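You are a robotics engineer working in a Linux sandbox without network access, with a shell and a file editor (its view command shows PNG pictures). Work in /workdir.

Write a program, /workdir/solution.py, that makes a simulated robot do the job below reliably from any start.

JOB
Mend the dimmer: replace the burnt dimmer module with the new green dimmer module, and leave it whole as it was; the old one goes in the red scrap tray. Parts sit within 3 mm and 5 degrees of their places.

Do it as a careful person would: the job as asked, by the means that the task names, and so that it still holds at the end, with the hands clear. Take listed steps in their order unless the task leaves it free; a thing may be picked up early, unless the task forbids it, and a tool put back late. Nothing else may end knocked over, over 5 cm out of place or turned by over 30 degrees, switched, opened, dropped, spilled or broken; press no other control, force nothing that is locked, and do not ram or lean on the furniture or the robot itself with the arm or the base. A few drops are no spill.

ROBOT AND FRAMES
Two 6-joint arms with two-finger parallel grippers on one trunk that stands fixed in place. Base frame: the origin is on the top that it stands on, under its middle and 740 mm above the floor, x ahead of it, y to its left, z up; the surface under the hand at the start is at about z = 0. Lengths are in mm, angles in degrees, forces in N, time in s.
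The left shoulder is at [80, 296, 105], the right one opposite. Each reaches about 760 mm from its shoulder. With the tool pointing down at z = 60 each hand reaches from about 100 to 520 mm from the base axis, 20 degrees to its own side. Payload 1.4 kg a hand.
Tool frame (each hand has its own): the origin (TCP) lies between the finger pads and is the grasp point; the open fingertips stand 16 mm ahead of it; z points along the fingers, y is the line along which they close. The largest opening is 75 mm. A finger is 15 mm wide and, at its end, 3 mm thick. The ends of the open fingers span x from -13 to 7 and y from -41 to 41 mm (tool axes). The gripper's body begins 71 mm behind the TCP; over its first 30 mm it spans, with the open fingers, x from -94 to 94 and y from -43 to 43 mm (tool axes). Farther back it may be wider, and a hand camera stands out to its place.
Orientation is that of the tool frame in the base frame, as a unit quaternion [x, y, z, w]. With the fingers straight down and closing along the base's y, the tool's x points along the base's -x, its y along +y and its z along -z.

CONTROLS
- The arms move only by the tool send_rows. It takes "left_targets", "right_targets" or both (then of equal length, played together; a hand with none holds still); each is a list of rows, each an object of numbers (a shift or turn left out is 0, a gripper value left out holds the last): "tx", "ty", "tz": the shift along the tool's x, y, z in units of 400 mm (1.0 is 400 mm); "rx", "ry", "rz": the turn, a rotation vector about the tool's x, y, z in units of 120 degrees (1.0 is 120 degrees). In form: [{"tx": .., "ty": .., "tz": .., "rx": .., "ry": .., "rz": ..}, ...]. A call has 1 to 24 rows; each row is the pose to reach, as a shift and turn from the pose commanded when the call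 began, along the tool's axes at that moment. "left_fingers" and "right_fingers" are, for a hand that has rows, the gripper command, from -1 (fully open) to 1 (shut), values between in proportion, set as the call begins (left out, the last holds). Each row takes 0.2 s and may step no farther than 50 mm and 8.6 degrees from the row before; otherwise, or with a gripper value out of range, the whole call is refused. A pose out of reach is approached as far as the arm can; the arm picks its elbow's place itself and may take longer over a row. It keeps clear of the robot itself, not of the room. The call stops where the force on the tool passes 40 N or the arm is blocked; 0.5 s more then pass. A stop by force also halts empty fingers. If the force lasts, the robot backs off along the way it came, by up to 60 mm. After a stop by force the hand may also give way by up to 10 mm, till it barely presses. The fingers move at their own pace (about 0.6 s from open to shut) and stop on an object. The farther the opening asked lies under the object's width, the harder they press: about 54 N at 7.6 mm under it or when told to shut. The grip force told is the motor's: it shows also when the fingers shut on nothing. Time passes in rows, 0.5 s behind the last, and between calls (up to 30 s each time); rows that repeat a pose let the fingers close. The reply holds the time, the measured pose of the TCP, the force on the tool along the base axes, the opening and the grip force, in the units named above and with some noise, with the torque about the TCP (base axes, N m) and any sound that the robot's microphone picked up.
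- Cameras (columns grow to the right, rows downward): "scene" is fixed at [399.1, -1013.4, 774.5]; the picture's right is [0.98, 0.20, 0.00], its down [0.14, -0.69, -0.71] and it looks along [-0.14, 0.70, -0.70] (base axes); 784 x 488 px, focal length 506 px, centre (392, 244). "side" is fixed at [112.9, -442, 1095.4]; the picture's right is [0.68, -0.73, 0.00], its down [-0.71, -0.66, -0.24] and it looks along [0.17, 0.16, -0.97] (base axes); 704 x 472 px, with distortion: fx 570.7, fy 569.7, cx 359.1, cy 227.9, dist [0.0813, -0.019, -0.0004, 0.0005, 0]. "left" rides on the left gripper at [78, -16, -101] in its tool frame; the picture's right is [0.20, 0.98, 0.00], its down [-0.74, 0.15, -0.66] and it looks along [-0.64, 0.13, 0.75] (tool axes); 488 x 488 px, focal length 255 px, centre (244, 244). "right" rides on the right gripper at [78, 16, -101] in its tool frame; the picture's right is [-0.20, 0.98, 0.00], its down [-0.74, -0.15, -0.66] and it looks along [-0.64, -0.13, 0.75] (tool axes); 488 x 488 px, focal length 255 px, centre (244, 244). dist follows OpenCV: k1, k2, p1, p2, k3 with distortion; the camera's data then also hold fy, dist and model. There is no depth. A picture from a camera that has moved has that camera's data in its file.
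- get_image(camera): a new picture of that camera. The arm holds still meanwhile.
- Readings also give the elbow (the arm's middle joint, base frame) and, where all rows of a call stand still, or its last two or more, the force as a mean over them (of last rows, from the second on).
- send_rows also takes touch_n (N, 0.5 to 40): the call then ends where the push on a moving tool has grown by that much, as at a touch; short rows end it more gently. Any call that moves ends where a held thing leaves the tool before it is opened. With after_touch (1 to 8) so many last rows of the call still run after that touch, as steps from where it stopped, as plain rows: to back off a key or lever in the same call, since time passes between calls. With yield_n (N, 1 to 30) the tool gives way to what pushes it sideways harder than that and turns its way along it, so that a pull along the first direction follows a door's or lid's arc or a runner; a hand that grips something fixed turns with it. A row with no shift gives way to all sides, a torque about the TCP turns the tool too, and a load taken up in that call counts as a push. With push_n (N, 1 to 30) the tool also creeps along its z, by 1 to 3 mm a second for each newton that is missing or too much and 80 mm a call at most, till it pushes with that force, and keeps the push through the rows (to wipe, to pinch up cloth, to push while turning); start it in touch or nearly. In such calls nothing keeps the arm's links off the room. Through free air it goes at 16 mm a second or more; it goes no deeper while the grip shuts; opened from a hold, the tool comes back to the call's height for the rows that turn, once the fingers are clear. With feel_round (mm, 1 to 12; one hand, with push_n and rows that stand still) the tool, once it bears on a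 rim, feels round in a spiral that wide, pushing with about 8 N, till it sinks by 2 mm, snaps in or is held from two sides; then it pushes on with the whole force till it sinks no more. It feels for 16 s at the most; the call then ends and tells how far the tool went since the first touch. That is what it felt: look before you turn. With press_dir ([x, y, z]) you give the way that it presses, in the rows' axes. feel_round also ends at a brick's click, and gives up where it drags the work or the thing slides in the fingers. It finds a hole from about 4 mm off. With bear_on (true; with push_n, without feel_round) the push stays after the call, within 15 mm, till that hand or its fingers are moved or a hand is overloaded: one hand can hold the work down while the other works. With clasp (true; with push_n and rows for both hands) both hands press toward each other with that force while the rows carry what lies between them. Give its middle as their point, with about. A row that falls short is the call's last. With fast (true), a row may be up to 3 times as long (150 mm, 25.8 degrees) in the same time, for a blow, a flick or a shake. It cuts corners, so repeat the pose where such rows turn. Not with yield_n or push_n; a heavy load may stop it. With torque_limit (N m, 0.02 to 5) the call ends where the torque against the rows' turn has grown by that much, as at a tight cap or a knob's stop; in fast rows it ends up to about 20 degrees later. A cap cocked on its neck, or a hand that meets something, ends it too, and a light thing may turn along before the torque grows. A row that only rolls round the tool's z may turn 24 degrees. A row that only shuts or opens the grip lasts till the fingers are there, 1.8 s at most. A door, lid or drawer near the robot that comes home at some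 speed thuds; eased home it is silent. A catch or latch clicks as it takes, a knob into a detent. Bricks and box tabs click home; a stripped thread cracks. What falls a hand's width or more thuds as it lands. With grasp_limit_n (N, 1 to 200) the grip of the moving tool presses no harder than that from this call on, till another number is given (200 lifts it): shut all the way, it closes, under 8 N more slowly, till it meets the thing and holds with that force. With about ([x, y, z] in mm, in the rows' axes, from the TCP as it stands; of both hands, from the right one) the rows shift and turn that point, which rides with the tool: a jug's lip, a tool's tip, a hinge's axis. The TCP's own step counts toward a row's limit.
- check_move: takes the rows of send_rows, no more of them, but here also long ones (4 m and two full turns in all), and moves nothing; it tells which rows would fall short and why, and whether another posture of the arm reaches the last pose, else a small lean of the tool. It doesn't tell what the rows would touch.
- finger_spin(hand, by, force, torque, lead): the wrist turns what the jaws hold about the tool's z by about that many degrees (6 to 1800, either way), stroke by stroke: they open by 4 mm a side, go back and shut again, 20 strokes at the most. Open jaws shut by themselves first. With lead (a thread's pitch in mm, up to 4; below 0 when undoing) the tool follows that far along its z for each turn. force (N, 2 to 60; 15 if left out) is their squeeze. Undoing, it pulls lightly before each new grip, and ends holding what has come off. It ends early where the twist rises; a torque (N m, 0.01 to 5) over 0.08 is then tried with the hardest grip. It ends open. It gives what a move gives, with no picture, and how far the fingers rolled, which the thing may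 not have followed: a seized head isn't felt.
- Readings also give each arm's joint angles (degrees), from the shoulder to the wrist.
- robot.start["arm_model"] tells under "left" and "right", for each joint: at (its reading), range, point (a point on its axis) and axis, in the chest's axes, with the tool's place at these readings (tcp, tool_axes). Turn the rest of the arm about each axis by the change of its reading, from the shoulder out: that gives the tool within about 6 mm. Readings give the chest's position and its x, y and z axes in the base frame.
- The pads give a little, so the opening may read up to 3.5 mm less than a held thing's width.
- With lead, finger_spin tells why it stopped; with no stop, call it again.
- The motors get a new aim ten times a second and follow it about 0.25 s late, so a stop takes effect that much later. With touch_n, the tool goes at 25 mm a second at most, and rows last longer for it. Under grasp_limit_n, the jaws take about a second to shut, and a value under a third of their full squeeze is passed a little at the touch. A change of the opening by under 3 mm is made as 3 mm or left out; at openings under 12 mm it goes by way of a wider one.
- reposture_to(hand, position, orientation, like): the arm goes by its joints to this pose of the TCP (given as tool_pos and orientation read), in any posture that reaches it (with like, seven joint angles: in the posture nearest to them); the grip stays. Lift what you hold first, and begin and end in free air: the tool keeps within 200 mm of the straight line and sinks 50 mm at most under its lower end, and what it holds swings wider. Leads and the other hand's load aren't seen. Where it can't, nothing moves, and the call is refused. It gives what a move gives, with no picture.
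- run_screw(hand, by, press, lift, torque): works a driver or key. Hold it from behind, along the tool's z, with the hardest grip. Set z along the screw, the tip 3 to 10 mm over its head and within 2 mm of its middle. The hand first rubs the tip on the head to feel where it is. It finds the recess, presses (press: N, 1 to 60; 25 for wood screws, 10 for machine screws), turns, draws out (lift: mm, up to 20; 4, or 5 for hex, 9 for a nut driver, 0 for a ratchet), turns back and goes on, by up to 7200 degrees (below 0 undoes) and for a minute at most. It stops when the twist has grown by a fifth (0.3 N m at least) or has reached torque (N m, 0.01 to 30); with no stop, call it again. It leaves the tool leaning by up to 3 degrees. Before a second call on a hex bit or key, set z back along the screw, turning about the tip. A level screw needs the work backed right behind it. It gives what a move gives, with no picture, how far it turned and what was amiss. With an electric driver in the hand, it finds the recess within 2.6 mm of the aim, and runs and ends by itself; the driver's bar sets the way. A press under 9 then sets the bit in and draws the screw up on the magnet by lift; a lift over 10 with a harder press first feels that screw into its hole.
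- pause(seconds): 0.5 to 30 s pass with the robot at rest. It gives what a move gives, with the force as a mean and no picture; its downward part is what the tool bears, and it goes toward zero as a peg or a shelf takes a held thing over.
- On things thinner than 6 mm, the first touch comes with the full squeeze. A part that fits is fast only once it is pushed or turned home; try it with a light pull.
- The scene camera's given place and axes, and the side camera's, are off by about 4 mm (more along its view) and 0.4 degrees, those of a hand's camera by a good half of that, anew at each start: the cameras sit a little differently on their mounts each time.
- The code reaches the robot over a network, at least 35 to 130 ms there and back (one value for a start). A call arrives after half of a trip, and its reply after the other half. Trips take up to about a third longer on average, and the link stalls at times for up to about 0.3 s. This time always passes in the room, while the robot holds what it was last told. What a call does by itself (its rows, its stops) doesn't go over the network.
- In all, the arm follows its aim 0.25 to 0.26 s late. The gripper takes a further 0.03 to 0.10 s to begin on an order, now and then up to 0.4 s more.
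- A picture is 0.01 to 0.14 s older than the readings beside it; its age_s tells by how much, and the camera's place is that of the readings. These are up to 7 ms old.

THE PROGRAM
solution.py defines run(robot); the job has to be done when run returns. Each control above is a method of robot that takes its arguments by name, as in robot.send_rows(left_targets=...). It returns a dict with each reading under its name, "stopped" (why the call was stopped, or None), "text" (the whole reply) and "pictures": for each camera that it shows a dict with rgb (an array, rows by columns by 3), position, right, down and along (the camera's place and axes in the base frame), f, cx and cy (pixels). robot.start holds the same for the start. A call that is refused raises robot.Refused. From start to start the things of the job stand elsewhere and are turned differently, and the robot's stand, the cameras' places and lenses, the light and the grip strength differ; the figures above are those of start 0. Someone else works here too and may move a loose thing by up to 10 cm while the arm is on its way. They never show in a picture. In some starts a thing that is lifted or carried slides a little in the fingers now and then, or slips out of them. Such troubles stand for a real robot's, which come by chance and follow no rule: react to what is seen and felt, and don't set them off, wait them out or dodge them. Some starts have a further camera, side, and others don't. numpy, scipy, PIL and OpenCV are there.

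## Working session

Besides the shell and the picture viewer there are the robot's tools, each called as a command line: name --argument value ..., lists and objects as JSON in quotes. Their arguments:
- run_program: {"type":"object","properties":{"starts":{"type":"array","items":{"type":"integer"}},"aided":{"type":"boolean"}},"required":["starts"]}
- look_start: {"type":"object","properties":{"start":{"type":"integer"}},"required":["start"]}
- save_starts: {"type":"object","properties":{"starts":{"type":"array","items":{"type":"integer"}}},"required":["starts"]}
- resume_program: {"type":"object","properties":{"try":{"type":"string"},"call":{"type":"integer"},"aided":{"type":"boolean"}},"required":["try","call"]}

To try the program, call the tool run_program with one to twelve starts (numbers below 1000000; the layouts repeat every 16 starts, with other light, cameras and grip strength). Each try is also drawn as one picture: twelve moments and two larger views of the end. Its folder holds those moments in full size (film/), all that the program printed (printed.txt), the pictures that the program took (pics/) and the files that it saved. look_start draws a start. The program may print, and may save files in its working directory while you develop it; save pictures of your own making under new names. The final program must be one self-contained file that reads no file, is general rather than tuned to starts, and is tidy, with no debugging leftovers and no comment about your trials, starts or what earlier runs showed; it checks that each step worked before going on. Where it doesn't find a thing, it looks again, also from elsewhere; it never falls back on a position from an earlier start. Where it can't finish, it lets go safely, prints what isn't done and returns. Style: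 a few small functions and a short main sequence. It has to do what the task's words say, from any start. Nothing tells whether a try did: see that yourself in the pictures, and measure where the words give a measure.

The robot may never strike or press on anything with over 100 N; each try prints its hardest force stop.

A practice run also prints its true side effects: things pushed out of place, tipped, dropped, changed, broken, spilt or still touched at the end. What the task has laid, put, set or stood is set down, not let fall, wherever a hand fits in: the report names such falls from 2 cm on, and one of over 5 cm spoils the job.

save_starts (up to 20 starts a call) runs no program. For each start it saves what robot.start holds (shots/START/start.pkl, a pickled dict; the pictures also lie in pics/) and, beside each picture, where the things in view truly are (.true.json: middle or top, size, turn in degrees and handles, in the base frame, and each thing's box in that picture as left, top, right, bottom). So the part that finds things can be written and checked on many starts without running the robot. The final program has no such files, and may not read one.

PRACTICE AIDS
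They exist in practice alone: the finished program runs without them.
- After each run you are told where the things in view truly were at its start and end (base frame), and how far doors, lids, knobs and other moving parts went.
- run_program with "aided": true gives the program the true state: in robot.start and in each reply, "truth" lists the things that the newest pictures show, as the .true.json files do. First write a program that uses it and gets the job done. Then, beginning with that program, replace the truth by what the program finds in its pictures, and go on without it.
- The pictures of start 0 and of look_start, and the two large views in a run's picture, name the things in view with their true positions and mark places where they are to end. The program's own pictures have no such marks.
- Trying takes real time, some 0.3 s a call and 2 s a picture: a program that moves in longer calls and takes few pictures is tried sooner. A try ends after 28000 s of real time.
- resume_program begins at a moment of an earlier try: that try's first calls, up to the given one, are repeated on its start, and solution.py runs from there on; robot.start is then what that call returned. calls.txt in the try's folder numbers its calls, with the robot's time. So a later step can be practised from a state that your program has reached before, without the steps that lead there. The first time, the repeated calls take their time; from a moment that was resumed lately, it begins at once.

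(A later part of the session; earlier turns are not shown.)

View /workdir/v/m.png

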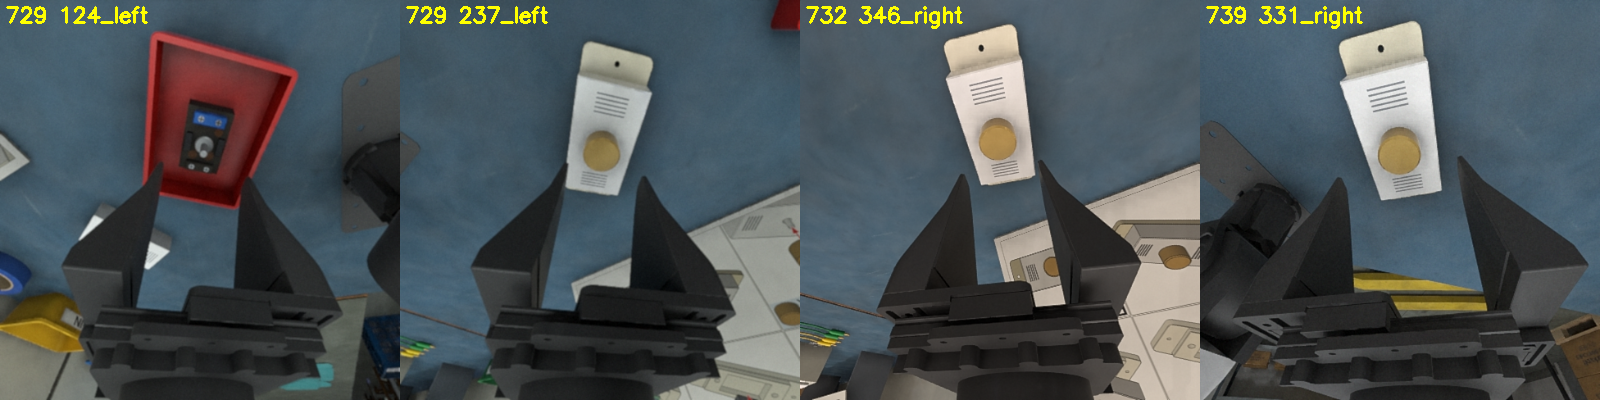

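View /workdir/runs/090_start729/film.png

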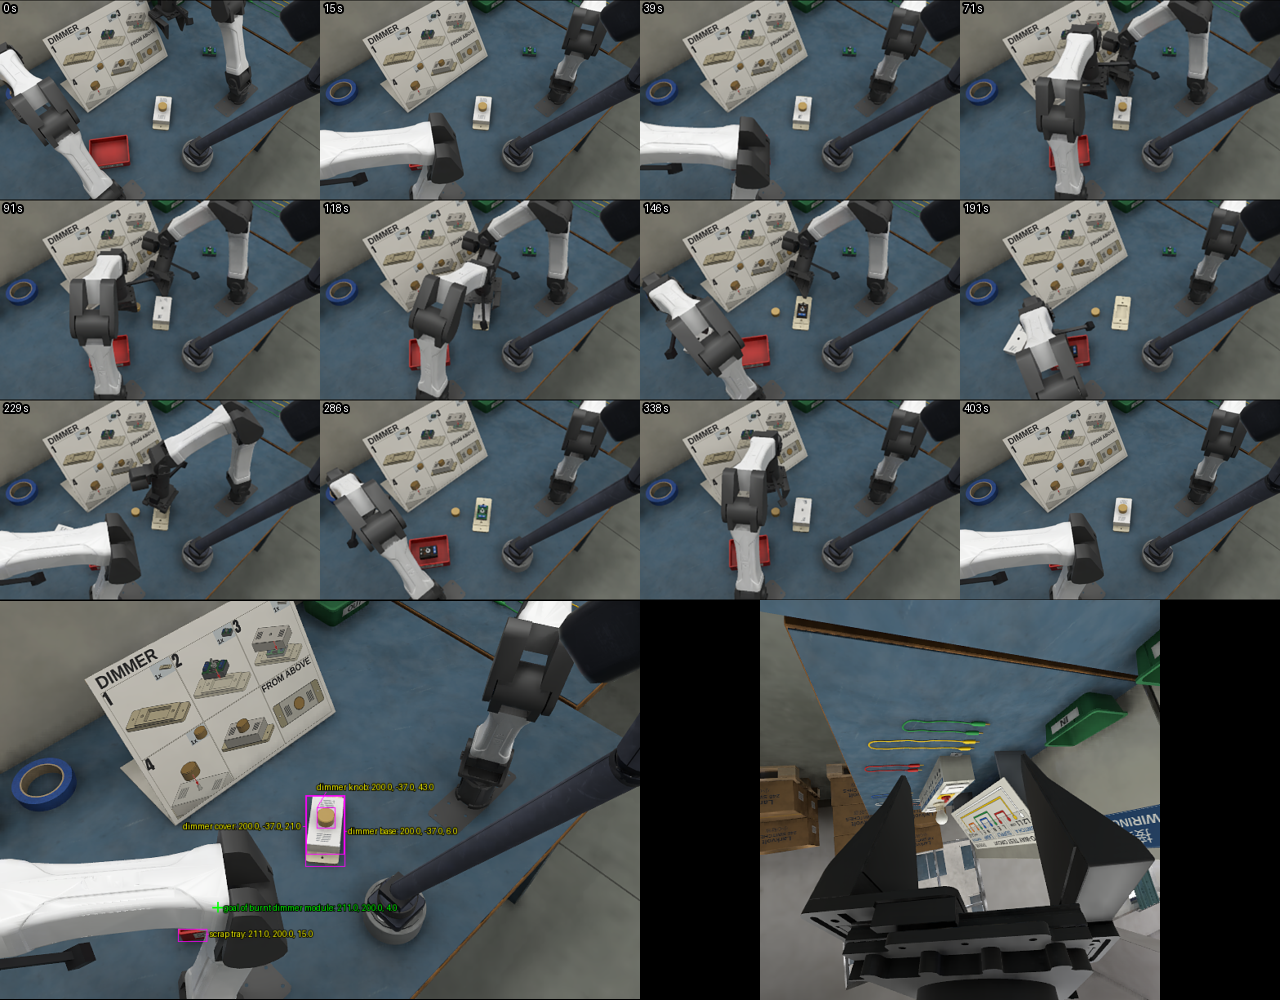

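View /workdir/runs/090_start732/film.png

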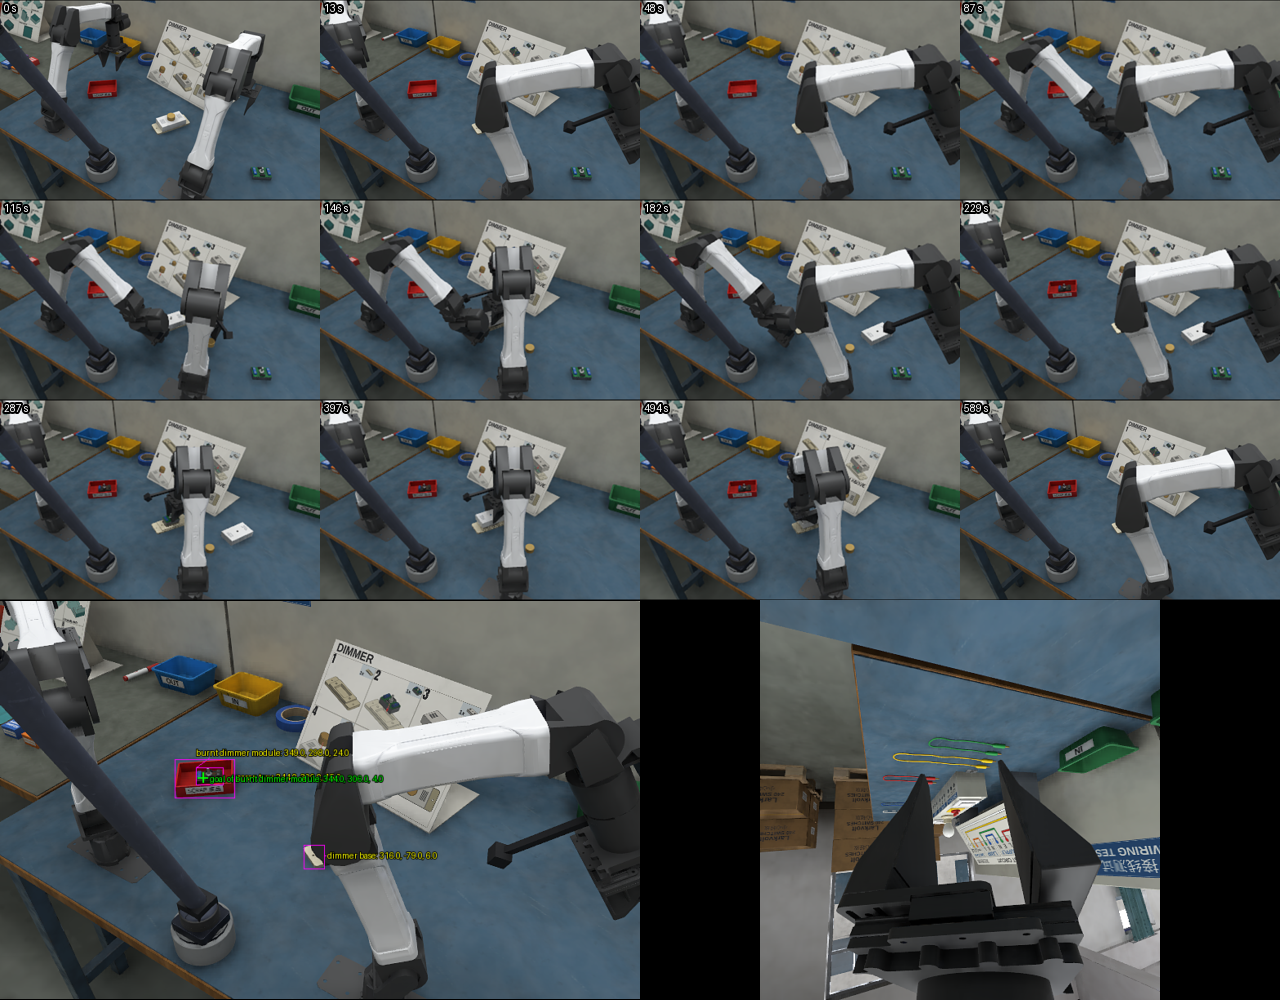

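```bash
cd /workdir && cmp solution.py runs/090_start739/solution.py && cmp solution.py runs/089_start716/solution.py && echo same; grep -l "left the tool" runs/089_*/printed.txt runs/090_*/printed.txt | wc -l; cat runs/089_*/printed.txt runs/090_*/printed.txt | cut -c1-45 | sort | uniq -c
```

```text
same
9
      3 trouble: the cover did not snap home
      2 trouble: the cover has moved
      1 trouble: the knob has moved
      1 trouble: the knob is not clearly seen in the 
      5 trouble: the left arm was stopped: stopped in
      1 trouble: the new module has moved
      5 trouble: the right arm was stopped: stopped i
```

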